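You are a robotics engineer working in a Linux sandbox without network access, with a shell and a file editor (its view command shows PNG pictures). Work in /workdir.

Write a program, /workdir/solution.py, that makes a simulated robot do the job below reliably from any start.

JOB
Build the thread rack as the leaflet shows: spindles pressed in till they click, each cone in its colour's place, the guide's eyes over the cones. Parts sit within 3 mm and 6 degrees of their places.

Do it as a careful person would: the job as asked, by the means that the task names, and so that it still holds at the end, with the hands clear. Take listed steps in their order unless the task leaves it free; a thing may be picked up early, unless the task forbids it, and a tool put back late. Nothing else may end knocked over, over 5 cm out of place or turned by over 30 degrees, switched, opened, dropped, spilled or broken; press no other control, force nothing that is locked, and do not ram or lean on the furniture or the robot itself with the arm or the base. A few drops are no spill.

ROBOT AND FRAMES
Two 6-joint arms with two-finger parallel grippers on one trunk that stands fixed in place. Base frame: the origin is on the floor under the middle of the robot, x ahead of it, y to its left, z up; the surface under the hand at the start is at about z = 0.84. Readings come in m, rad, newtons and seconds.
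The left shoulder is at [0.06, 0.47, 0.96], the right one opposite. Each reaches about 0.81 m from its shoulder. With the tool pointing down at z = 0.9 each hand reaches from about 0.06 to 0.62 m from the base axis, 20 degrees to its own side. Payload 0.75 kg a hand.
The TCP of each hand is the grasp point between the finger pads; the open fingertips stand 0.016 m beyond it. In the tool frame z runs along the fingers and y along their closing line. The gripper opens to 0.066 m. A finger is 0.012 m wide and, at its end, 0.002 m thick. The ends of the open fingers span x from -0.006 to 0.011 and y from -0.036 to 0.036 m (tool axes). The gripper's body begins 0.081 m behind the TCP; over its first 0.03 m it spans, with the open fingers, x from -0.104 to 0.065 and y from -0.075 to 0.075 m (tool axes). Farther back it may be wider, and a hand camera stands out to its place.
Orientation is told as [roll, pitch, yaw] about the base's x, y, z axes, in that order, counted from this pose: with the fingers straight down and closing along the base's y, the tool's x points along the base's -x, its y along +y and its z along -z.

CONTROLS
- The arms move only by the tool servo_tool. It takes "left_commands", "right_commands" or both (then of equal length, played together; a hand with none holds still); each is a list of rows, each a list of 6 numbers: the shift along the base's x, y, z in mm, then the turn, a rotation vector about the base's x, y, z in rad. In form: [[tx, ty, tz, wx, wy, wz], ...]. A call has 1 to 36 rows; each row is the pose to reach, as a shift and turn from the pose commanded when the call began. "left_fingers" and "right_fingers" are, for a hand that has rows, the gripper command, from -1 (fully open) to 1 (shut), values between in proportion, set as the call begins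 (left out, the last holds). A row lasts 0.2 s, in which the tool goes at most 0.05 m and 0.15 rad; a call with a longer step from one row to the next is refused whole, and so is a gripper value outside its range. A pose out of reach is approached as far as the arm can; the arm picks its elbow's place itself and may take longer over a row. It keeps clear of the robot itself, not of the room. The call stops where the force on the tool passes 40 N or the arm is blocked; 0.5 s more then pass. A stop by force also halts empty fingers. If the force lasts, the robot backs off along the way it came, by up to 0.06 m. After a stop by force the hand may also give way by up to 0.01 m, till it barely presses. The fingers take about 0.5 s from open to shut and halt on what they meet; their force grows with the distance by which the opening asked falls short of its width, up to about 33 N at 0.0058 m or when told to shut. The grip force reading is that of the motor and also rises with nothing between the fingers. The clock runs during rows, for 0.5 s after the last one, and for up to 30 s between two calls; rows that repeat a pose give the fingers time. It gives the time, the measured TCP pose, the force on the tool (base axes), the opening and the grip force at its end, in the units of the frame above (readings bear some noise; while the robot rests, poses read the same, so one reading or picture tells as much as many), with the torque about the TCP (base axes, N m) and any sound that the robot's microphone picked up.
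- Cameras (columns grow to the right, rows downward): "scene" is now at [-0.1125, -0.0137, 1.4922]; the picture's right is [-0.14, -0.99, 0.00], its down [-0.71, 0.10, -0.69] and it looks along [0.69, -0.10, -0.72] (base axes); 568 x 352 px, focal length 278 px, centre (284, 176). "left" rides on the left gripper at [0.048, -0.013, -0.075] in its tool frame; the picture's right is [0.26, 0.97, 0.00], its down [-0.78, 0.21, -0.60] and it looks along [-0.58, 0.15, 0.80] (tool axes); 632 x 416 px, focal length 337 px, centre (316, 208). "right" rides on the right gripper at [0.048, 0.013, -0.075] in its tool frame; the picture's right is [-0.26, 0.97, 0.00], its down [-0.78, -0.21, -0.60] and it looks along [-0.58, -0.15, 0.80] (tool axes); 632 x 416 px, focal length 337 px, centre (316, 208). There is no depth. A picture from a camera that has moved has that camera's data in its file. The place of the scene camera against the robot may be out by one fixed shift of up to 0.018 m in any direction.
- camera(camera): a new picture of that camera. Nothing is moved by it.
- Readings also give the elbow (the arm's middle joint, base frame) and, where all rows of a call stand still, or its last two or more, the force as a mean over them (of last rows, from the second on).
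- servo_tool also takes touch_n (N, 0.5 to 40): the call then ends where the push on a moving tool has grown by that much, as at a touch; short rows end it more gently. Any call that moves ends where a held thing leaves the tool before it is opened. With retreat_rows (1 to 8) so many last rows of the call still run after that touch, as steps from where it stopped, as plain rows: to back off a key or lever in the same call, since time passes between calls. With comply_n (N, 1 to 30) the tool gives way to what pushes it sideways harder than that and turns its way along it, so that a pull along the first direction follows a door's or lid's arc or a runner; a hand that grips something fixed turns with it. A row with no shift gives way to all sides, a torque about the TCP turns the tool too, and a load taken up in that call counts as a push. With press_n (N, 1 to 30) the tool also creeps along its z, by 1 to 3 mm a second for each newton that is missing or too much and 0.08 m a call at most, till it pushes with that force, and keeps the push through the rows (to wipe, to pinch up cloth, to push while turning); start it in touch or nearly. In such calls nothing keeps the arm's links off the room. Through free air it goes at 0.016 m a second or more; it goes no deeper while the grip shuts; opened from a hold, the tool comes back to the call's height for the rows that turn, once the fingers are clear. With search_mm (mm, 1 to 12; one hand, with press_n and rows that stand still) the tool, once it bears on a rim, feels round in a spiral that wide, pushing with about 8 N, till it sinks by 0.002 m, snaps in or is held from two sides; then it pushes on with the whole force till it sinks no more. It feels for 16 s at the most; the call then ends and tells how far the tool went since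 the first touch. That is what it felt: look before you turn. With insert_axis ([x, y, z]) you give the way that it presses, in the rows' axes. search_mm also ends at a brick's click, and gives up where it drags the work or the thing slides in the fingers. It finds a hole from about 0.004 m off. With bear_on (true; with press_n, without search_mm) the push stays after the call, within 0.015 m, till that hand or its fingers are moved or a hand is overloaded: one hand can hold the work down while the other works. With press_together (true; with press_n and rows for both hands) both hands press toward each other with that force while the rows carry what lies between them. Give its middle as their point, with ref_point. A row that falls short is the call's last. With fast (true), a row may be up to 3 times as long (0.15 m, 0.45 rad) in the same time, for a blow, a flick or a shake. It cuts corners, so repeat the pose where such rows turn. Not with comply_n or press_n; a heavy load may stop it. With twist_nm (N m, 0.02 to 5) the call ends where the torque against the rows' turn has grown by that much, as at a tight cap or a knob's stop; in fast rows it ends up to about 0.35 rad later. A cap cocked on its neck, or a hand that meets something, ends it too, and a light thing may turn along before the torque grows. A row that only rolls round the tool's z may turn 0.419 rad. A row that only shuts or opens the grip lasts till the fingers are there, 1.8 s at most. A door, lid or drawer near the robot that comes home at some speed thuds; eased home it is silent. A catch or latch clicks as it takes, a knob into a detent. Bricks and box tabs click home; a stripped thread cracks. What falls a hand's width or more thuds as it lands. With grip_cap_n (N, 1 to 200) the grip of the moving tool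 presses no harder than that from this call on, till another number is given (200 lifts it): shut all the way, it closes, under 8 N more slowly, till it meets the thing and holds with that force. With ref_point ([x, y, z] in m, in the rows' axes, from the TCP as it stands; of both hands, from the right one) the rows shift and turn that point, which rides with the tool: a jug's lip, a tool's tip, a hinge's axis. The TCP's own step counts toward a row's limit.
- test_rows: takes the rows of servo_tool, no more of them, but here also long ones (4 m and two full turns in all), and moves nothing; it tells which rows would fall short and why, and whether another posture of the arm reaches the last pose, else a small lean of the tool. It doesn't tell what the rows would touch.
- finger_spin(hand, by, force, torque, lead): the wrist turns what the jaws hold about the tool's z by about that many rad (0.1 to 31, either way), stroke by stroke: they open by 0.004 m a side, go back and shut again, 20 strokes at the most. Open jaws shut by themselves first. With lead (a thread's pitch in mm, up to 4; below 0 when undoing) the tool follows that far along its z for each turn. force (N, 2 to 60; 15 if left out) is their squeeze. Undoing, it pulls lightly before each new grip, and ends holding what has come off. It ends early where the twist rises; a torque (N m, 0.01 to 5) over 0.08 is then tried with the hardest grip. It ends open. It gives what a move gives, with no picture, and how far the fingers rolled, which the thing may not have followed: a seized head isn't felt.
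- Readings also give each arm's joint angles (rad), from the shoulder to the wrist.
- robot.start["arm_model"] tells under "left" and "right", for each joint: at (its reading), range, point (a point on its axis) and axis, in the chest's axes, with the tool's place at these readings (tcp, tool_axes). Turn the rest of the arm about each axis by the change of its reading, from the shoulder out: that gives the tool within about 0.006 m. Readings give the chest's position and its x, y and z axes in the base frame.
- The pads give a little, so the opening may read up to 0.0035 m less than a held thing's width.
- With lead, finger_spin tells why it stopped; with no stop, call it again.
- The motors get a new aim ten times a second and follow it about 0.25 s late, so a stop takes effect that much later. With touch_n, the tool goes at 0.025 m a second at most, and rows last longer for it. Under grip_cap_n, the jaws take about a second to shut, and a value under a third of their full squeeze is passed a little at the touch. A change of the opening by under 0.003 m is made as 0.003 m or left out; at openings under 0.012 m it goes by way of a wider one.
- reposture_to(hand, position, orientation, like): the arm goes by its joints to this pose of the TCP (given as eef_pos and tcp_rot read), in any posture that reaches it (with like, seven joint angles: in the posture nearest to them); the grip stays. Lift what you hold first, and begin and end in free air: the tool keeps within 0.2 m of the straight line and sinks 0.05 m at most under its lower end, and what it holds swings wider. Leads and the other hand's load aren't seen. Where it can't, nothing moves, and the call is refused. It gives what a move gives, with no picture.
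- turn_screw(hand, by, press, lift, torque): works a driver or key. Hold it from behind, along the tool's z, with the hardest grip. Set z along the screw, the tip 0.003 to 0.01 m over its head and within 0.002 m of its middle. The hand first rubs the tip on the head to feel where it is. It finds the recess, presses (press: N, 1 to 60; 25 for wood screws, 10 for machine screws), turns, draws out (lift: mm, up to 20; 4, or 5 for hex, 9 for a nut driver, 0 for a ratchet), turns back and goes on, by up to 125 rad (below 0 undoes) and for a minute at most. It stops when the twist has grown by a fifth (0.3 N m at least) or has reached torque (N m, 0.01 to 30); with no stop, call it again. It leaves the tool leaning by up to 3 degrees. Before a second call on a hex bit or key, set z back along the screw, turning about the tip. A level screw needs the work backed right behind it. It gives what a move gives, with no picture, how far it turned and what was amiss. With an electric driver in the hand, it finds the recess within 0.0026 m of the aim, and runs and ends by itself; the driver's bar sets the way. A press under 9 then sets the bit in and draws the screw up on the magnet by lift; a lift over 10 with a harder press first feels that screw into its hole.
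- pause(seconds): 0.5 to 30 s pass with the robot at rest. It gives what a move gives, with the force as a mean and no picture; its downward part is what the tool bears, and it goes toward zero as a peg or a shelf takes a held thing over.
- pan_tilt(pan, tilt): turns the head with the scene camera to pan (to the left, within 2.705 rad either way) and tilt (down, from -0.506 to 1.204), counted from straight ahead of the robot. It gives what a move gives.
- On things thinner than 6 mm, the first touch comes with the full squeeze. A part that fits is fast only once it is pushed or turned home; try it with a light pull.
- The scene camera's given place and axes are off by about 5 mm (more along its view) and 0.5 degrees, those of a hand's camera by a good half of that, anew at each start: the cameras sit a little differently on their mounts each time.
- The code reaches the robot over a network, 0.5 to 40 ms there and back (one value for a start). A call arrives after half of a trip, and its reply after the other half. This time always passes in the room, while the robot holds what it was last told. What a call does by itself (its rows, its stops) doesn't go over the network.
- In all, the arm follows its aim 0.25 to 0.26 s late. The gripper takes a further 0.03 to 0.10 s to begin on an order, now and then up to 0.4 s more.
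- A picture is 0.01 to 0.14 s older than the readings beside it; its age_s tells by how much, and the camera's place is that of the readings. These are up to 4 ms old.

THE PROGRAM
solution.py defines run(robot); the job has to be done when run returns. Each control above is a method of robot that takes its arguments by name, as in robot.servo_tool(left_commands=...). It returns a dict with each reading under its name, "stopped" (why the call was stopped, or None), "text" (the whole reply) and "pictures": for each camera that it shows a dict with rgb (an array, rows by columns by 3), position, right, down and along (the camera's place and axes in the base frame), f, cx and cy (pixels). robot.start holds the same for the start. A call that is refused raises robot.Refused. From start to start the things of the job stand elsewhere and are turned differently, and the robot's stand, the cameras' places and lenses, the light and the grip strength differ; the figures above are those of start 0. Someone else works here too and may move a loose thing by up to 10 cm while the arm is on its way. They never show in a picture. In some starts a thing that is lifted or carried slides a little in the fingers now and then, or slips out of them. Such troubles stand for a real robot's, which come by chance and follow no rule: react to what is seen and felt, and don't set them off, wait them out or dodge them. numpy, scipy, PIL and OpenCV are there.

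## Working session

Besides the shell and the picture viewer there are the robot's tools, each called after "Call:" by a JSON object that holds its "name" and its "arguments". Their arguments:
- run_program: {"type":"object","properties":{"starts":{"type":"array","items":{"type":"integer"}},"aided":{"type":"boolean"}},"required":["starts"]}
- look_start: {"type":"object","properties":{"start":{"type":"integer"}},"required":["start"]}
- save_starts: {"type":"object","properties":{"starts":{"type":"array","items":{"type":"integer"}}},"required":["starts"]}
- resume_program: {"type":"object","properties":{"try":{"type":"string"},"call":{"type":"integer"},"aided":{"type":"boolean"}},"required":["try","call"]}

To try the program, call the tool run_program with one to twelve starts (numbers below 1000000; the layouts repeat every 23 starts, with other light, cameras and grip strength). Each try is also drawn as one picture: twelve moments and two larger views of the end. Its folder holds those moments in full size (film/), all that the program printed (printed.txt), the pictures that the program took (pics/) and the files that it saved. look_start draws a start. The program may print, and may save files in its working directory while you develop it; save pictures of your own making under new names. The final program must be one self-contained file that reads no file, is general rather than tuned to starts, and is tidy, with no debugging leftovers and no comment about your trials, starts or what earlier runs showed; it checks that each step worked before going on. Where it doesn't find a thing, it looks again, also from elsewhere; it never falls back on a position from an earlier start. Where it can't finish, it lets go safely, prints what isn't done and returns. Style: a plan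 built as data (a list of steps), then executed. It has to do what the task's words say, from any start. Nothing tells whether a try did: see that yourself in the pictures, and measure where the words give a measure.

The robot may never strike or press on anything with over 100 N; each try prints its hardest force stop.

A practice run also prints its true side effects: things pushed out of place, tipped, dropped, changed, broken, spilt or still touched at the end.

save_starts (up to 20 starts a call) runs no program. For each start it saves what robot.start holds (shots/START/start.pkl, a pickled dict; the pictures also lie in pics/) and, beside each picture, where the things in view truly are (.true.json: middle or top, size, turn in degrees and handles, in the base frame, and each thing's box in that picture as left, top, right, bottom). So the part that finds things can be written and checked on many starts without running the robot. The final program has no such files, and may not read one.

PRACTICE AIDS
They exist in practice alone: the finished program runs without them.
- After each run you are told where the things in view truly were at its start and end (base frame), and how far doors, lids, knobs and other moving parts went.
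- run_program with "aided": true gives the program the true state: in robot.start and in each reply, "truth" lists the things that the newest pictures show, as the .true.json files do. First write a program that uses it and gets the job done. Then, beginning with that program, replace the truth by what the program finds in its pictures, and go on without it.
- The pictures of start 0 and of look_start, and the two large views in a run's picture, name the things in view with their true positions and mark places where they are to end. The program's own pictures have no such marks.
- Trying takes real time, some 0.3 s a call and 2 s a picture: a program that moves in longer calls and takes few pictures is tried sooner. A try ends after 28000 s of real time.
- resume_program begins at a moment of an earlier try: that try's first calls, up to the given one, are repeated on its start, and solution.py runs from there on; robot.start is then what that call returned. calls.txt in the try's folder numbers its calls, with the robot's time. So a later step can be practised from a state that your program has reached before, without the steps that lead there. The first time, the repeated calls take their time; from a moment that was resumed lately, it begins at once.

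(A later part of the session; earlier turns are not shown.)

```bash
cd /workdir; cat src/e_vision.py src/f_arm.py
```

```text
# ---------------------------------------------------------------------------
# Seeing: the edges of the shapes are fitted to the edges in a picture
# ---------------------------------------------------------------------------
GAMMA = 2.2
DIRECTIONS = 12
NEAR_REACHES = [4, 3, 2, 1.5, 1.2, 1, 1]
WIDE_REACHES = [6.5] + NEAR_REACHES
FAR_REACHES = [12, 9] + WIDE_REACHES
AGREEING = 0.25
MAT_FLOOR = 2


@dataclasses.dataclass(frozen=True)
class Tint:
    """A colour as logarithms of red to green, blue to green and brightness, in light that gives the mat its tint."""
    mean: tuple
    spread: tuple


MAT_TINT = np.array([-0.28, 0.01, 0.0])
MAT_IN_ANY_LIGHT = [Tint(MAT_TINT + np.array([1, -0.75, 0]) * warmth, (0.08, 0.08, 9.0))
                    for warmth in (0.02, 0.1, -0.06, 0.17, -0.13)]


def vivid(image):
    grey = image.mean(2, keepdims=True)
    return grey + 1.5 * (image - grey)


def peaks(scores, least, radius, count):
    """(row, column) of the highest scores that lie well apart."""
    scores, found = scores.copy(), []
    while len(found) < count and scores.max() > least:
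        found.append(np.unravel_index(scores.argmax(), scores.shape))
        cv2.circle(scores, (int(found[-1][1]), int(found[-1][0])), int(radius), 0, -1)
    return found


def standing_out(tints, floors, width):
    """How much each pixel differs from the floor round it. The floors are numbered from 1.
    On the mat, what is merely darker is taken for a shadow."""
    floors = floors * (ndimage.minimum_filter(floors, 5) == ndimage.maximum_filter(floors, 5))
    excess = np.zeros_like(tints)
    for number in np.unique(floors[floors > 0]):
        excess[floors == number] = tints[floors == number] - np.median(tints[floors == number], 0)
    filled = excess[tuple(ndimage.distance_transform_edt(floors == 0, return_distances=False, return_indices=True))]
    shading = cv2.medianBlur(np.clip(128 + 100 * filled, 0, 255).astype(np.uint8), 2 * int(2.5 * width) + 1)
    local = excess - (shading - 127.5) / 100
    excess[..., 2] = np.minimum(excess, local)[..., 2].clip(0)
    excess[floors != MAT_FLOOR] = local[floors != MAT_FLOOR]
    contrast = np.square(excess / (0.1, 0.1, 0.2)).sum(2)
    return (contrast ** 2 / (contrast ** 2 + 1) * (floors > 0)).astype(np.float32)


def rod_scores(marked, length, width):
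    """For each pixel, how much more a rod through it is marked than its sides and ends are, and its heading."""
    best, headings, half = np.zeros_like(marked), np.zeros(marked.shape), int(length / 2 + 3 * width)
    half_rod, flank = (length / 4, 0, length / 2), (0, 1.6 * width, length)
    end = (length / 2 + 1.6 * width, 0, 2 * width)
    for angle in np.arange(0, 180, 4) * DEG:
        along, across = np.tensordot(rot(Z, -angle)[:2, :2], np.indices((2 * half + 1,) * 2)[::-1] - half, 1)
        patches = [(np.abs(along - side * a) < size / 2) & (np.abs(across - side * b) < width / 2)
                   for a, b, size in (half_rod, flank, end) for side in (-1, 1)]
        means = [cv2.filter2D(marked, -1, patch / patch.sum()) for patch in patches]
        score = np.min(means[:2], 0) - np.max(means[2:], 0)
        best, headings = np.maximum(best, score), np.where(score > best, angle, headings)
    return best, headings


@dataclasses.dataclass
class Trace:
    """The part of a body's contour that a camera should see, in the body's own axes."""
    points: np.ndarray
    directions: np.ndarray
    weights: np.ndarray


class View:
    """One picture and the camera that took it."""

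    def __init__(self, picture, camera, arm):
        self.camera, self.arm, self.focal, self.sights = camera, arm, picture["f"], {}
        self.centre = np.array([picture["cx"], picture["cy"]]) - 0.5
        self.rgb = np.asarray(picture["rgb"], np.float32)
        self.size = np.array(self.rgb.shape[1::-1])
        self.light = cv2.GaussianBlur(vivid((self.rgb / 255) ** GAMMA), (0, 0), 0.6)
        red, green, blue = np.moveaxis(np.log(cv2.GaussianBlur(self.rgb, (0, 0), 0.8) + 8), 2, 0)
        self.tints = np.dstack([red - green, blue - green, (red + green + blue) / 3 - 4])

    def project(self, points):
        local = apply(inverse(self.camera.pose), points)
        return self.centre + self.focal * local[..., :2] / np.maximum(local[..., 2:], 1e-3)

    def shows(self, pixels):
        return ((pixels > 4) & (pixels < self.size - 5)).all(-1)

    def unhidden(self, points, blockers):
        """Which of these points are in the picture and well clear of the blockers (shape, pose, margin)."""
        shown, eye = self.shows(self.project(points)), self.camera.pose[:3, 3]
        for shape, where, margin in blockers:
            back = inverse(where)
            shown[shown] = ~shape.hides(apply(back, points[shown]), apply(back, eye), margin + 2 * MM)
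        return shown

    def point_at(self, pixels, height):
        """Where the rays of these pixels meet a level plane."""
        eye = self.camera.pose
        rays = (np.asarray(pixels) - self.centre) / self.focal @ eye[:3, :2].T + eye[:3, Z]
        return eye[:3, 3] + rays * (height - eye[Z, 3]) / np.minimum(rays[..., Z:], -1e-3)

    def rates(self, points):
        """Pixels of some points, their depth, and how the pixels move with a shift and turn of the points."""
        eye = self.camera.pose
        local = apply(inverse(eye), points)
        depth = np.maximum(local[:, Z:], 1e-3)
        slopes = local[:, :2] / depth
        by_shift = (eye[:3, :2].T - slopes[..., None] * eye[:3, Z]) * (self.focal / depth)[..., None]
        by_turn = np.cross(points[:, None], by_shift)
        return self.centre + self.focal * slopes, depth[:, 0], np.concatenate([by_shift, by_turn], -1)

    def lay_out(self, trace, where):
        """Pixels, their normals, depths and rates for a trace at a pose."""
        pixels, depth, rates = self.rates(apply(where, trace.points))
        along = unit(np.einsum("nij,nj->ni", rates[..., :3], trace.directions @ where[:3, :3].T))
        return pixels, np.c_[-along[:, 1], along[:, 0]], depth, rates

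    def trace(self, shape, where, blockers):
        """Works out which edges of a shape show; blockers are (shape, pose, margin)."""
        eye = self.camera.pose[:3, 3]
        points, directions, lines = shape.contour(apply(inverse(where), eye))
        pixels, normals, depth, _ = self.lay_out(Trace(points, directions, None), where)
        shown = np.flatnonzero(self.shows(pixels) & (depth > 0.02))
        for other, place, margin in [(shape, where, -0.05 * MM)] + blockers:
            if len(shown):
                back = inverse(place)
                shown = shown[~other.hides(apply(back @ where, points[shown]), apply(back, eye), margin)]
        shown = shown[np.unique(np.c_[lines[shown], pixels[shown] // 2], axis=0, return_index=True)[1]]
        pixels, normals, lines = pixels[shown], normals[shown], lines[shown]
        apart = pixels[:, None] - pixels
        blurred_together = ((norm(apart) < 12) & (np.abs((apart * normals[:, None]).sum(-1)) < 2.5)
                            & (lines[:, None] != lines) & (np.abs(normals @ normals.T) > 0.9)).any(1)
        weights = np.minimum(1, 5 / np.bincount(lines)[lines]) * np.where(blurred_together, 0.15, 1)
        return Trace(points[shown], directions[shown], weights)

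    def nearest_edges(self, pixels, normals, reach):
        """For each point, the offset of the likeliest edge along its normal, and how clear that edge is."""
        half = int(max(3, 2.5 * reach)) * 2 + 2
        steps = np.arange(-half, half + 1) / 2
        sideways = np.c_[normals[:, 1], -normals[:, 0]]
        profile = 0
        for aside in (-1, 0, 1):
            grid = ((pixels + aside * sideways)[:, None] + steps[:, None] * normals[:, None]).astype(np.float32)
            profile = profile + cv2.remap(self.light, grid, None, cv2.INTER_CUBIC, borderMode=cv2.BORDER_REPLICATE) / 3
        slope = norm(profile[:, 2:] - profile[:, :-2])
        before, here, after, steps = slope[:, :-2], slope[:, 1:-1], slope[:, 2:], steps[2:-2]
        level = np.maximum(profile[:, 2:-2].mean(-1), 0.004)
        strength = here * 255 / GAMMA * level ** (1 / GAMMA - 1)
        score = np.where((here >= before) & (here > after), strength / (strength + 12), 0)
        best = np.arange(len(pixels)), (score * np.exp(-0.5 * (steps / reach) ** 2)).argmax(1)
        bend = np.minimum(before[best] - 2 * here[best] + after[best], -1e-9)
        offsets = steps[best[1]] + 0.5 * np.clip(0.5 * (before[best] - after[best]) / bend, -0.5, 0.5)
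        return offsets, (score[best] > 0) * strength[best] ** 2 / (strength[best] ** 2 + 36)

    def support(self, trace, where):
        """The share of a trace that lies on edges of the picture."""
        if len(trace.points) == 0:
            return 0.0
        offsets, clear = self.nearest_edges(*self.lay_out(trace, where)[:2], 1.5)
        return float(np.mean(np.minimum(1, 1.5 * clear) * np.exp(-0.5 * (offsets / 0.8) ** 2)))

    def edge_maps(self):
        """How much each pixel looks like an edge, for each direction of the edge's normal."""
        image = cv2.GaussianBlur(vivid(self.rgb), (0, 0), 1.0)
        dx, dy = cv2.Sobel(image, -1, 1, 0) / 8, cv2.Sobel(image, -1, 0, 1) / 8
        xx, xy, yy = (dx * dx).sum(2), (dx * dy).sum(2), (dy * dy).sum(2)
        angles = np.arange(DIRECTIONS, dtype=np.float32)[:, None, None] * math.pi / DIRECTIONS
        slopes = np.sqrt(np.abs((xx + yy) / 2 + (xx - yy) / 2 * np.cos(2 * angles) + xy * np.sin(2 * angles)))
        excess = np.maximum(slopes - np.roll(slopes, DIRECTIONS // 2, 0), 0)
        return excess / (excess + 3)

    def slide(self, pixels, normals, reach, slack=0):
        """Slides a contour over the picture: the best few (score, shift) within reach."""
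        rim = reach + slack
        total, chosen = 0, np.unique(np.linspace(0, len(pixels) - 1, 90).astype(int))
        kinds = np.round(np.arctan2(normals[:, 1], normals[:, 0]) * DIRECTIONS / math.pi).astype(int) % DIRECTIONS
        for pixel, kind in zip(pixels[chosen], kinds[chosen]):
            window = cv2.getRectSubPix(self.edge_maps[kind], (2 * rim + 1,) * 2, tuple(pixel))
            total = total + (cv2.dilate(window, np.ones((2 * slack + 1,) * 2)) if slack else window)
        total = cv2.GaussianBlur(total / len(chosen), (0, 0), 0.5 + slack / 2)
        total -= np.median(total)
        rows, columns = np.nonzero(total == cv2.dilate(total, np.ones((5, 5))))
        return [(float(total[rows[i], columns[i]]), np.array([columns[i], rows[i]]) - rim)
                for i in np.argsort(-total[rows, columns])[:4]]

    def likeness(self, tint, rows=slice(None), columns=slice(None)):
        return np.exp(-0.5 * (((self.tints[rows, columns] - tint.mean) / tint.spread) ** 2).sum(-1)).astype(np.float32)

    def tinted(self, kind, where):
        """How well the picture's colours suit a thing of this kind at this pose."""
        core = np.vstack([0.6 * s.corners + 0.4 * s.corners.mean(0) for s in kind.shape.solids[kind.coloured]])
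        pixels = self.project(apply(where, core))
        columns, rows = pixels[self.shows(pixels)].round().astype(int).T
        return float(self.likeness(kind.tint, rows, columns).sum() / len(pixels))

    def sees(self, body, needed=0.4):
        support, count = self.sights.get(body, (0, 0))
        return support > needed and count >= 15

    def misses(self, body, needed=0.4):
        support, count = self.sights.get(body, (0, 0))
        return support <= needed and count >= 30


def rough_shifts(view, traces):
    """Finds roughly where each body's contour lies, so that the shifts of all agree with the belief."""
    belief, eye_sway = view.camera.belief, view.camera.sway()
    entries = []
    for body, trace in traces.items():
        if len(trace.points) < 12 or body.shape is BOARD:
            continue
        pixels, normals, _, rates = view.lay_out(trace, body.pose)
        sway, middle = body.sway() - eye_sway, rates.mean(0)
        cov = sway @ belief.cov @ sway.T
        doubt = math.sqrt(np.trace(middle @ cov @ middle.T))
        warp = math.sqrt(np.einsum("nij,jk,nik->", rates - middle, cov, rates - middle) / len(rates))
        found = view.slide(pixels, normals, int(np.clip(3 * doubt + 3, 6, 80)), int(min(warp / 1.5, 4)))
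        worth = 40 * min(1.0, len(pixels) / 40)
        entries.append((body, middle @ sway, 1.5 + warp / 2, [(worth * (s - 0.12), at) for s, at in found]))
    if not entries:
        return {}
    entries.sort(key=lambda entry: -entry[3][0][0])
    rates = np.vstack([entry[1] for entry in entries])
    cov = rates @ belief.cov @ rates.T + np.diag(np.repeat([entry[2] ** 2 for entry in entries], 2))
    beam = [(0.0, {})]
    for i, entry in enumerate(entries):
        beam += [(gain + worth, {**shifts, i: at}) for gain, shifts in beam for worth, at in entry[3] if worth > 0]

        def cost(guess):
            rows = [2 * k + axis for k in guess[1] for axis in (0, 1)]
            shifts = np.ravel(list(guess[1].values()))
            return shifts @ np.linalg.solve(cov[np.ix_(rows, rows)], shifts) / 2 - guess[0]

        beam = sorted(beam, key=cost)[:8]
    return {entries[i][0]: at for i, at in beam[0][1].items()}


@dataclasses.dataclass
class Fit:
    """A state of the belief, what the picture adds to the state before, and (support, points in view) of each body."""
    value: np.ndarray
    cov: np.ndarray
    information: np.ndarray
    pull: np.ndarray
    sights: dict = None

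    def gain_over(self, other):
        return sum((support - other.sights[body][0]) * min(count, other.sights[body][1], 150)
                   for body, (support, count) in self.sights.items())


def posterior(cov, information):
    out = np.linalg.solve(np.eye(len(cov)) + cov @ information, cov)
    return (out + out.T) / 2


class Observation:
    """Refines the belief from one picture. Blockers are (shape, pose, margin) of what is not fitted."""

    def __init__(self, view, bodies, blockers):
        self.view, self.bodies, self.blockers, self.belief = view, bodies, blockers, view.camera.belief
        self.value, self.cov = self.belief.value.copy(), self.belief.cov.copy()

    def traces(self, chosen):
        solids = {body: (body.shape, body.pose, body.rim) for body in self.bodies if body.known}
        return {body: self.view.trace(body.shape, body.pose,
                                      self.blockers + [solid for other, solid in solids.items() if other is not body])
                for body in chosen}

    def fit_edges(self, bodies, shifts, reaches):
        """Moves the belief till the bodies' edges lie on the picture's, first by the shifts, then by the reaches."""
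        view, belief = self.view, self.belief
        for stage, reach in enumerate([None] * bool(shifts) + reaches):
            if stage < 2 or reach in (4, 1.5):
                traces = self.traces(bodies)
            information, pull, eye_sway = np.zeros_like(self.cov), np.zeros_like(self.value), view.camera.sway()
            for body, trace in traces.items():
                if len(trace.points) < 4 or (reach is None and body not in shifts):
                    continue
                pixels, normals, depth, rates = view.lay_out(trace, body.pose)
                if reach is None:
                    offsets, weights = normals @ shifts[body], np.full(len(pixels), 1.5 / len(pixels))
                else:
                    offsets, clear = view.nearest_edges(pixels, normals, reach)
                    noise = (0.4 * reach) ** 2 + (0.3 * MM * view.focal / depth) ** 2
                    weights = trace.weights * clear / (1 + (offsets / (0.5 * reach)) ** 2) / noise
                rows, sway = np.einsum("ni,nij->nj", normals, rates), body.sway() - eye_sway
                information += sway.T @ (rows.T * weights @ rows) @ sway
                pull += sway.T @ (rows.T @ (weights * offsets))
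            pull += information @ (belief.value - self.value)
            cov = posterior(belief.cov, information)
            belief.value = self.value + cov @ pull
        return Fit(belief.value, cov, information, pull)

    def attempt(self, cov, reaches, fresh=(), start=None):
        """One fit, from the belief or from an earlier fit, and once more without the bodies that do not agree."""
        self.belief.value, self.belief.cov = self.value, cov
        if start:
            shifts, chosen = {}, [body for body in self.bodies if start.sights[body][0] > AGREEING]
        else:
            shifts = rough_shifts(self.view, self.traces([body for body in self.bodies if body not in fresh]))
            shifts.update({body: np.zeros(2) for body in fresh})
            chosen = [body for body in self.bodies if body in shifts or body.shape is BOARD]
        for _ in range(2):
            self.belief.value = start.value if start else self.value
            fit = self.fit_edges(chosen, shifts, reaches)
            fit.sights = {body: (self.view.support(trace, body.pose), len(trace.points))
                          for body, trace in self.traces(self.bodies).items()}
            agreeing = [body for body, (support, count) in fit.sights.items() if support > AGREEING and count >= 6]
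            if set(agreeing) == set(chosen):
                break
            chosen = agreeing
        return fit

    def least_doubt(self, fit, jolts):
        """The belief's covariance with only those jolts added that it takes to explain a fit."""
        def surprise(cov):
            return (np.linalg.slogdet(np.eye(len(cov)) + cov @ fit.information)[1]
                    - fit.pull @ posterior(cov, fit.information) @ fit.pull)

        cov = self.cov
        for _ in jolts:
            wider = min((cov + jolt for jolt in jolts), key=surprise)
            if surprise(wider) > surprise(cov) - 4:
                break
            cov = wider
        return cov

    def refine(self, fresh=(), reaches=NEAR_REACHES):
        """The fresh bodies have just been found in this picture. If others fit badly, they or the camera may
        have been jolted. Returns (support, points in view) for each body."""
        fit = self.attempt(self.cov, reaches, fresh)
        poor = [body for body, (support, count) in fit.sights.items()
                if support < 0.78 and count >= 25 and body.may_move and body not in fresh]
        if poor:
            self.belief.value = self.value
            jolts = [body.jolt() for body in poor + [self.view.arm] if body]
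            second = self.attempt(self.cov + sum(jolts), FAR_REACHES, fresh)
            if second.gain_over(fit) > 8:
                second = self.attempt(self.least_doubt(second, jolts), NEAR_REACHES[1:], start=second)
                fit = second if second.gain_over(fit) > 8 else fit
        self.belief.value, self.belief.cov = fit.value.copy(), fit.cov
        return fit.sights
# ---------------------------------------------------------------------------
# An arm: its calibration, and moves that allow for the softness and friction of its joints
# ---------------------------------------------------------------------------
class Trouble(Exception):
    """A step did not go as meant."""


JOINT_SIGNS = {"left": np.array([-1, 1, 1, -1, 1, -1]), "right": np.ones(6)}
JOINT_OFFSET_DOUBT = np.full(6, 0.025)
JOINT_SAG_DOUBT = np.array([0, 0.004, 0.005, 0.03, 0.03, 0.03])
JOINT_PLAY_DOUBT = np.array([0, 0, 0, 0.008, 0.008, 0.008])
NEARBY_DOUBT = doubts(0.7, 0.25)
SAG = np.array([0, 0.0036, 0.0033, 0.018, 0.014, 0.0])
FRICTION = np.array([0.005, 0.004, 0.004, 0.005, 0.005, 0.005])
LOAD_FRICTION = np.array([0, 0.0018, 0.0018, 0, 0, 0])
SOFTNESS = np.array([0.0036, 0.0036, 0.0033, 0.018, 0.014, 0.014])


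class Arm(Body):
    """Its pose is where the tool truly is; q are the joint angles as read."""
    known = True

    def __init__(self, robot, belief, name):
        super().__init__(belief, name)
        self.robot, self.side = robot, SIDES[name]
        self.shoulder = SHOULDER * [1, self.side, 1]
        self.errors = belief.add(np.r_[JOINT_OFFSET_DOUBT, JOINT_SAG_DOUBT, JOINT_PLAY_DOUBT])
        belief.fade(self.part, 0, np.diag(NEARBY_DOUBT ** 2))
        self.fingers = {side: Body(belief, "finger", FINGERS[side], 1.0 * MM) for side in (1, -1)}
        self.q = self.planned = self.aim = self.held = self.grip = self.partner = self.way_out = None
        self.trim, self.heard, self.pose_key, self.last_pose = np.zeros(3), "", None, None
        self.read(robot.start)
        self.camera = Body(belief, name)
        self.camera.put(self.pose @ camera_mount(self.side), doubts((2, 2, 3.5), 0.35), self)

    # -- calibration --
    def error_terms(self, q):
        load = weight_torques(self.shoulder, q)
        return np.stack([np.ones_like(load), load, np.tanh(load / 0.05)], -2)

    def bend(self, q):
        return (self.error_terms(q) * self.belief.value[self.errors].reshape(3, 6)).sum(-2)

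    def tool(self, q):
        return links(self.shoulder, q + self.bend(q))[0] @ small_move(self.belief.value[self.part])

    def angles_for(self, poses):
        true = joint_angles(self.shoulder, np.asarray(poses) @ inverse(small_move(self.belief.value[self.part])))
        return true - self.bend(true - self.bend(true))

    @property
    def pose(self):
        key = (self.q.tobytes(), self.belief.value[self.part.start:self.errors.stop].tobytes())
        if key != self.pose_key:
            self.pose_key, self.last_pose = key, self.tool(self.q)
        return self.last_pose

    def sway(self):
        out = np.zeros((6, len(self.belief.value)))
        twists = joint_twists(self.shoulder, self.q + self.bend(self.q))
        out[:, self.errors] = np.tile(twists.T, 3) * self.error_terms(self.q).ravel()
        out[:, self.part] = adjoint(self.pose)
        return out

    def jolt_doubt(self):
        return doubts(2.5, 0.6), None

    def read(self, reply):
        """Takes over the readings of a reply."""
        rotation = Rotation.from_euler("xyz", reply[self.name + "_tcp_rot"]).as_matrix() @ TOOL_DOWN
        q = joint_angles(self.shoulder, pose(reply[self.name + "_eef_pos"], rotation))
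        if self.q is not None:
            self.belief.fade(self.part, math.exp(-norm(q - self.q) / 0.8 - 0.003), np.diag(NEARBY_DOUBT ** 2))
        self.q, self.width, self.force = q, reply[self.name + "_gripper_width"], np.array(reply[self.name + "_force"])
        for side, finger in self.fingers.items():
            finger.put(self.pose @ pose((0, side * self.width / 2, 0)), doubts((0.1, 0.3, 0.1), 0.2), self)

    def solids(self, q=None, width=None):
        """(shape, pose) of the palm, the camera's case, the limbs and, last, the two fingers."""
        q, width = self.q if q is None else q, self.width if width is None else width
        tool, _, points = links(self.shoulder, q + self.bend(q))
        return ([(PALM, tool), (CAMERA_CASES[self.side], tool)]
                + [(ball, pose(at)) for ball, at in zip(LIMB_BALLS, LIMB_WEIGHTS @ points)]
                + [(FINGERS[side], tool @ pose((0, side * width / 2, 0))) for side in (1, -1)])

    # -- moves --
    def take_reply(self, reply):
        self.read(reply)
        self.partner.read(reply)
        self.heard += str(reply.get("heard") or "")
        return reply

    def lead(self, q, way):
        """How far a joint's aim must lie beyond q for it to stay (way 0) or to move (way 1 or -1)."""
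        load = weight_torques(self.shoulder, q)
        return -SAG * load + way * (FRICTION + LOAD_FRICTION * np.abs(load))

    def reset_aim(self):
        """Makes the aim known again after a call that left it open. The tool must be in free air."""
        aim = self.q + self.lead(self.q, 0)
        tool = links(self.shoulder, aim)[0]
        angles = Rotation.from_matrix(tool[:3, :3] @ TOOL_DOWN).as_euler("xyz")
        self.take_reply(self.robot.reposture_to(
            hand=self.name, position=tool[:3, 3].tolist(), orientation=angles.tolist(),
            like=np.insert(aim * JOINT_SIGNS[self.name], 2, 0).tolist()))
        self.aim, self.planned = tool, self.q

    def send(self, aims, opening=None):
        """Plays tool poses as rows, in as many calls as they need."""
        poses = [self.aim]
        for aim in aims:
            step = gap(poses[-1], aim)
            poses += between(poses[-1], aim, int(max(norm(step[:3]) / 0.048, norm(step[3:]) / 0.125)) + 1)
        fingers = {} if opening is None else {self.name + "_fingers": float(np.clip(1 - 2 * opening / WIDEST, -1, 1))}
        poses.pop(0)
        while poses:
            rows = np.array([gap(self.aim, p) for p in poses[:36]]) * [1000, 1000, 1000, 1, 1, 1]
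            rows = rows[:np.argmax(np.r_[norm(rows[:, 3:]) > 1.6, True])]
            reply = self.take_reply(self.robot.servo_tool(**{self.name + "_commands": rows.tolist()}, **fingers))
            if reply["stopped"]:
                self.aim, self.planned = links(self.shoulder, self.q)[0], self.q
                raise Trouble(f"the {self.name} arm was stopped: {reply['stopped']}")
            if "out of reach" in reply["text"]:
                self.aim, self.planned = links(self.shoulder, self.q + self.lead(self.q, 0))[0], self.q
                raise Trouble(f"the {self.name} arm fell short")
            self.aim, poses = poses[len(rows) - 1], poses[len(rows):]

    def follow(self, path, opening=None):
        """Goes through closely spaced joint angles without looking at the readings on the way."""
        ways = np.tanh(np.diff(path, axis=0, prepend=[self.q]) / 0.002)
        self.send(links(self.shoulder, path + self.lead(path, ways))[0], opening)
        self.planned, self.trim = path[-1], np.zeros(3)

    def slide(self, goal):
        """Moves the tool along a straight line, or as near it as the joints go, slowly, in one go."""
        start = self.tool(self.planned)
        count = int(norm(gap(start, goal) * [1, 1, 1, 0.15, 0.15, 0.15]) / (8 * MM)) + 1
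        self.follow(np.clip(self.angles_for(between(start, goal, count)), LOWEST - SPARE, HIGHEST + SPARE))

    def reachable(self, poses):
        q = self.angles_for(poses)
        if joint_room(q).min() < -SPARE:
            raise Trouble(f"the {self.name} arm does not reach")
        return q

    def step(self, goal):
        """One short move that also takes out what the last one missed. The waist would stick on a
        small turn and then jump, so the wrist makes up for it."""
        plan, aim = self.reachable(goal), moved(goal, self.trim)
        q, behind = self.angles_for(aim), (plan - self.q) * (LOAD_FRICTION > 0)
        way = np.tanh((plan - self.planned) / 0.001 + (behind - np.clip(behind, -0.003, 0.003)) / 0.003)
        off = q[0] - self.q[0]
        way[0] = 0.6 * np.sign(off) * (abs(off) > 0.006)
        if not way[0]:
            sideways = np.cross(UP, apply(aim, [0, 0, -HAND]) - self.shoulder)
            q = self.angles_for(moved(aim, 0, np.cross(aim[:3, Z], sideways) * off / HAND))
        self.send([links(self.shoulder, q + self.lead(q, way))[0]])
        self.planned, miss = plan, goal[:3, 3] - self.pose[:3, 3]
        if not way[0]:
            self.trim = np.clip(self.trim + 0.5 * miss, -5 * MM, 5 * MM)
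        return miss

    def glide(self, goal, stride):
        """Moves the tool along a straight line in corrected steps. False if something holds it up."""
        start = self.tool(self.planned)
        way = goal[:3, 3] - start[:3, 3]
        for target in between(start, goal, int(norm(way) / stride) + 1):
            lag = self.step(target) @ unit(way)
            if lag > 11 * MM or (lag > 4 * MM and self.force[Z] * unit(way)[Z] < -7):
                return False
        return True

    def settle(self, goal, play):
        """Takes out what is left of a miss; play is what may stay of it, along x, y and z."""
        for _ in range(3):
            if norm((goal[:3, 3] - self.pose[:3, 3]) / play) > 1:
                self.step(goal)

    def push(self, tool, point, force):
        """Bears straight down through a point, with the tool kept over this pose."""
        q = self.reachable(lifted(tool, self.pose[Z, 3] - tool[Z, 3]))
        torques = joint_twists(self.shoulder, q) @ np.r_[-force * UP, np.cross(point, -force * UP)]
        self.send([links(self.shoulder, q + self.lead(q, 0) + SOFTNESS * torques)[0]] * 2)
        self.planned, self.trim = self.q, np.zeros(3)

    def set_fingers(self, opening):
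        self.send([self.aim] * 4, opening)

    @property
    def gripping(self):
        return self.width > (0.55 * self.grip.width - 1) * MM

    @property
    def clicked(self):
        return self.heard.rfind("snap") > self.heard.rfind("pop")
```

```bash
cd /workdir; cat src/g_cell.py; cat src/i_kinds.py
```

```text
# ---------------------------------------------------------------------------
# The work cell: what stands where, and how the arms get about in it
# ---------------------------------------------------------------------------
TRAVEL_ROOM = 22 * MM
PARKED = np.array([0.3, -0.5, 1.65])


class Thing(Body):
    """A thing on the table; depth is how far it must rise to come free of its parent."""

    def __init__(self, belief, name, kind):
        super().__init__(belief, name, kind.shape)
        self.kind, self.depth, self.mounted, self.may_move = kind, 0.0, False, kind.loose
        self.lost_at, self.seen_close, self.right_way_round = None, False, math.inf

    def put(self, where, deviations, parent=None, about=None):
        super().put(where, deviations, parent, about)
        self.shape = self.kind.shape
        if self.kind.soft and isinstance(parent, Arm):
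            self.shape = Squashed(self.shape, self.offset[Y, :3], (parent.width + PADS_GIVE) / parent.grip.width / MM)

    def jolt_doubt(self):
        if isinstance(self.parent, Arm):
            return doubts((4, 1.5, 4), (2, 4, 2)), self.parent.pose
        if self.parent:
            return doubts((1, 1, 3 if self.parent.kind.loose else 0.5), (2, 2, 3)), None
        return doubts((5, 5, 0.5), (0.5, 0.5, 4)), pose(self.middle)


@functools.cache
def hand_skin(side, width):
    """Points all over a hand whose fingers stand this many millimetres apart."""
    finger = np.vstack([s.skin(spacing * MM) for s, spacing in zip(FINGERS[1].solids, (5, 11, 14))])
    finger[:, Y] += width * MM / 2
    body = [s.skin(14 * MM) for s in PALM.solids + CAMERA_CASES[side].solids]
    return np.vstack([finger, finger * [1, -1, 1], *body])


def clearance(arm, q, width, obstacles, load=None):
    """Least distance from the obstacles for each set of joint angles; load is (shape, pose in the tool)."""
    q = np.atleast_2d(q)
    tools, _, joints = links(arm.shoulder, q + arm.bend(q))
    skin = hand_skin(arm.side, round(width / MM))
    margins = np.minimum(0.07 * norm(skin[:, [X, Z]] - [0.004, 0.016]), 0.008)
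    if load:
        skin = np.vstack([skin, apply(load[1], load[0].skin)])
        margins = np.pad(margins, (0, len(skin) - len(margins)))
    hand = skin @ np.swapaxes(tools[:, :3, :3], 1, 2) + tools[:, None, :3, 3]
    room = norm(hand[:, ::8, :2] - arm.shoulder[:2]).min(1) - 0.12
    limb_radii = np.array([ball.solids[0].r for ball in LIMB_BALLS[2:]]) + 0.008
    for points, sizes in ((hand, margins), (LIMB_WEIGHTS[2:] @ joints, limb_radii)):
        low, high = points.min(1), points.max(1)
        for shape, where in obstacles:
            corners, rim = apply(where, shape.corners), 0.03 + sizes.max()
            box = corners.min(0) - rim, corners.max(0) + rim
            near = np.flatnonzero(((high > box[0]) & (low < box[1])).all(1))
            i, k = np.nonzero(((points[near] > box[0]) & (points[near] < box[1])).all(2))
            if len(i):
                np.minimum.at(room, near[i], shape.distance(apply(inverse(where), points[near[i], k])) - sizes[k])
    return np.minimum(room, 0.03)


def joint_path(arm, corners):
    """Joint angles, a row apart, along straight legs, slow at both ends."""
    fine = np.vstack([corners[:1]] + [np.linspace(a, b, 41)[1:] for a, b in zip(corners, corners[1:])])
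    places = links(arm.shoulder, fine)[0][:, :3, 3]
    reach, spin = (0.026, 0.09) if arm.held else (0.034, 0.115)
    rows = np.maximum(norm(np.diff(places, axis=0)) / reach, norm(np.diff(fine, axis=0)) / spin)
    rows = np.r_[0, np.cumsum(rows + 1e-9)]
    ramp = np.arange(1, int(rows[-1]) + 5)
    pace = np.cumsum(np.minimum(1, np.minimum(ramp, ramp[::-1]) / 4))
    return np.array([np.interp(pace / pace[-1] * rows[-1], rows, joint) for joint in fine.T]).T


class Cell:
    """The arms and the things, and free ways among them."""

    def __init__(self, robot):
        self.robot, self.belief = robot, Belief()
        self.arms = [Arm(robot, self.belief, name) for name in SIDES]
        self.arms[0].partner, self.arms[1].partner = self.arms[::-1]
        self.things, self.furniture = [], [(DECK, pose()), (TABLE_TOP, pose((0.4, 0, BOARD_TOP)))]
        self.board = self.add("board", Kind(BOARD, floor=True))
        self.dice = np.random.default_rng(0)

    def add(self, name, kind):
        self.things.append(Thing(self.belief, name, kind))
        return self.things[-1]

    @property
    def located(self):
        return [thing for thing in self.things if thing.known]

    @property
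    def placed(self):
        """The located things, and the missing ones at their likeliest places."""
        return [thing for thing in self.things if thing.offset is not None]

    def obstacles(self, *without):
        return self.furniture + [(thing.shape, thing.pose) for thing in self.placed if thing not in without]

    def detours(self, arm, start, goal):
        """Sets of joint angles to pass through on a way, the plainest first."""
        def raised(q, height, back=0.0):
            return np.clip(arm.angles_for(lifted(backed(arm.tool(q), back), height)), LOWEST, HIGHEST)

        def nudged(q):
            return raised(q, *self.dice.uniform(0, 0.05, 2) * self.dice.integers(0, 2, 2))

        def drawn_back(q, angle):
            return np.clip(q + [0, -angle, 0.6 * angle, 0, 0, 0], LOWEST, HIGHEST)

        yield []
        for height in (0.03, 0.07, 0.12, 0.2):
            yield [raised((start + goal) / 2, height)]
            yield [raised(start, height), raised(goal, height)]
            yield [drawn_back(start, 3 * height), drawn_back(goal, 3 * height)]
        for _ in range(60):
            vias = [drawn_back(raised(q, self.dice.uniform(0, 0.1)), self.dice.uniform(0, 0.8)) for q in (start, goal)]
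            vias = [np.clip(q + self.dice.normal(0, 0.12, 6), LOWEST, HIGHEST) for q in vias]
            yield [nudged(start), *vias, nudged(goal)]

    def route(self, arm, goal, width):
        """A path with room to spare all the way, failing that the roomiest one that is free, or None."""
        obstacles = self.obstacles(arm.held) + arm.partner.solids()
        load = arm.held and (arm.held.shape, inverse(arm.pose) @ arm.held.pose)
        ends = clearance(arm, [arm.q, goal], width, obstacles, load)
        if ends[1] < -1 * MM:
            return None
        best, most = None, 0.0
        for vias in self.detours(arm, arm.q, goal):
            path = joint_path(arm, [arm.q, *vias, goal])
            places = links(arm.shoulder, np.vstack([arm.q, path]))[0][:, :3, 3]
            gone = np.cumsum(norm(np.diff(places, axis=0)))
            needed = np.minimum(TRAVEL_ROOM, np.minimum(ends[0] + 0.15 * gone, ends[1] + 0.15 * (gone[-1] - gone)))
            room = clearance(arm, path, width, obstacles, load) + 2.5 * MM
            if (room > needed).all():
                return path
            spare = np.min((room - np.minimum(needed, 9 * MM))[room <= needed])
            if spare > most:
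                best, most = path, spare
        return best

    def travel(self, arm, goal, opening=None):
        """Takes an arm to these joint angles, after the other arm has made way if need be."""
        width = max(arm.width, opening or 0)
        path = self.route(arm, goal, width)
        if path is None and not arm.partner.held and self.park(arm.partner):
            path = self.route(arm, goal, width)
        if path is None:
            raise Trouble(f"the {arm.name} arm has no free way")
        arm.follow(path, opening)

    def park(self, arm):
        """Draws an arm back to its own side. Tells whether it had to move."""
        goal = np.r_[PARKED * [arm.side, 1, 1], np.clip(arm.q[3], -0.6, 0.6), 1.0, arm.q[5]]
        if norm(goal[:3] - arm.q[:3]) < 0.1:
            return False
        path = self.route(arm, np.clip(goal, LOWEST, HIGHEST), arm.width)
        if path is None:
            raise Trouble(f"the {arm.name} arm has no free way back")
        arm.follow(path)
        return True

    def make_way(self, arm, q, width):
        """Parks the other arm if it is idle and near where this one is about to work."""
        if not arm.partner.held and clearance(arm, q, width, arm.partner.solids()).min() < 20 * MM:
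            self.park(arm.partner)


# ---------------------------------------------------------------------------
# The kinds of things: how they look, rest and are gripped
# ---------------------------------------------------------------------------
TIP_MIDDLE = 4.5
LOWER_TIP, UPPER_TIP = (-0.5, 15.4), (9.5, 16.3)


@dataclasses.dataclass(frozen=True)
class Grip:
    """A way to grip a thing, in mm and degrees: the point `pinch` (x, z) of the tool goes to the thing's `spot`.
    A grip that `gives` serves to pass the thing to the other hand. The fingers `dip` lower, if the ground lets them."""
    spot: tuple
    pinch: tuple
    tilts: range
    best_tilt: float
    width: float
    opening: float
    gives: bool = False
    azimuth: float = 0
    cost: float = 0
    dip: float = 0


@dataclasses.dataclass(frozen=True)
class Hold:
    """The tool's pose in a thing's own axes."""
    pose: np.ndarray
    grip: Grip
    cost: float


@dataclasses.dataclass(frozen=True, eq=False)
class Kind:
    """A kind of thing. It is sought in its `area` of the board by the `tint` of its `coloured` solids, in any of its
    `stances`, or else as a lying rod. It may be set down in its `rests`. Others may stand on a `floor`."""
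    shape: Shape
    grips: tuple = ()
    symmetry: int = 36
    tint: Tint = None
    girth: float = 0.0
    stances: tuple = ()
    rests: tuple = ()
    coloured: slice = dataclasses.field(default_factory=lambda: slice(None))
    area: np.ndarray = dataclasses.field(default_factory=lambda: TABLE_AREA)
    floor: bool = False
    soft: bool = False

    @property
    def loose(self):
        return bool(self.stances or self.grips)

    @property
    def rod(self):
        return self.loose and not self.stances

    def anchor(self):
        return np.vstack([solid.corners for solid in self.shape.solids[self.coloured]]).mean(0)

    def turns(self):
        """The turns about its own z that leave the thing as it is."""
        return np.array([pose(rotation=rot(Z, 2 * math.pi * i / self.symmetry)) for i in range(self.symmetry)])

    def holds(self):
        holds = []
        for grip in self.grips:
            for tilt, camera_below in itertools.product(grip.tilts, (False, True)):
                axes = grip_axes(grip.azimuth * DEG, tilt * DEG) @ rot(Z, math.pi * camera_below)
                pinch = [2 * TIP_MIDDLE - grip.pinch[0] if camera_below else grip.pinch[0], 0, grip.pinch[1]]
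                holds.append(Hold(pose((grip.spot - axes @ pinch) * MM, axes), grip,
                                  grip.cost + abs(tilt - grip.best_tilt) / 40 + 2.5 * camera_below))
        return holds

    def end_for_end(self, where):
        return where @ pose(2 * self.shape.middle, rot(X, math.pi))

    def plausibility(self, view, where):
        if not self.tint:
            return 1.0
        return min(1, 1.6 * view.tinted(self, where)) * (1 if lean(where) < 45 * DEG else 0.85)


def turned(tilt, headings):
    return tuple(rot(Z, a * DEG) @ rot(Y, tilt * DEG) for a in headings)


UPRIGHT = turned(0, [0])
ALL_ROUND = range(0, 360, 15)
BLACK = Tint((-0.06, 0.07, -0.4), (0.1, 0.1, 0.55))
GREY = Tint((-0.07, 0.06, 0.45), (0.07, 0.05, 0.35))
CREAM = Tint((-0.02, -0.04, 0.92), (0.1, 0.1, 0.25))
THREADS = {"red": Tint((0.93, 0.04, -0.2), (0.3, 0.2, 0.5)), "yellow": Tint((0.17, -0.85, 0.3), (0.2, 0.35, 0.6)),
           "blue": Tint((-0.34, 0.6, 0.0), (0.2, 0.2, 0.6))}

BASE_KIND = Kind(BASE, (), 1, CREAM, 0.11, turned(0, range(-48, 49, 6)), coloured=slice(1),
                 area=np.outer([-0.9, 0.9], BOARD_HALF), floor=True)
SPINDLE_KIND = Kind(SPINDLE, (Grip((0, 0, 36), (3.5, 5), range(25, 86, 5), 45, 10, 32),
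                              Grip((0, 0, 54), (3.5, 5), range(25, 86, 5), 45, 10, 32, cost=0.8),
                              Grip((0, 0, 72), (3.5, 5), range(25, 86, 5), 45, 10, 32, cost=2),
                              Grip((3.5, 0, 38), UPPER_TIP, range(40, 86, 5), 60, 10, 28, cost=2),
                              Grip((0, 0, 75), (3.5, 7), range(45, 86, 10), 65, 10, 28, gives=True)),
                    girth=0.01, rests=turned(90, range(0, 360, 90)))
PAD_KIND = Kind(PAD, (Grip((0, 0, 5.5), (1.5, 12), range(0, 51, 5), 25, 55.8, 66, dip=1.5),), 36, GREY, 0.05,
                UPRIGHT, UPRIGHT, soft=True)
HOLDER_KIND = Kind(HOLDER, (Grip((0, 0, 21), (3, 9), range(0, 91, 6), 30, 33, 56),), 36, BLACK, 0.034,
                   UPRIGHT + turned(97, ALL_ROUND), UPRIGHT)
CONE_KINDS = {colour: Kind(CONE, (Grip((0, 0, 62), (3.5, 6), range(30, 91, 5), 50, 45, 66),), 36, tint, 0.045,
                           UPRIGHT + turned(95.7, ALL_ROUND), UPRIGHT, slice(1, 2)) for colour, tint in THREADS.items()}
MAST_KIND = Kind(MAST, tuple(Grip((x, 0, z), pinch, range(45, 96, 5), 70, 12, 34, gives=z < 150, cost=cost)
                             for z in (185, 170, 105, 90)
                             for x, pinch, cost in ((0, (3.5, 4), 0), (4.5, UPPER_TIP, 1))),
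                 4, girth=0.012, rests=turned(90, range(0, 360, 90)))
GUIDE_KIND = Kind(GUIDE, (Grip((2, 0, 13.5), LOWER_TIP, range(20, 56, 5), 45, 21.4, 40),
                          Grip((3, 0, 16.5), LOWER_TIP, range(60, 96, 5), 70, 21.4, 40),
                          Grip((0, 45, 2.5), LOWER_TIP, range(5, 46, 10), 25, 9, 30, gives=True, azimuth=-90),
                          Grip((0, -45, 2.5), LOWER_TIP, range(5, 46, 10), 25, 9, 30, gives=True, azimuth=90)),
                  1, BLACK, 0.018, turned(0, range(-90, 91, 6)), turned(0, (-30, 0, 30)), slice(2))
```

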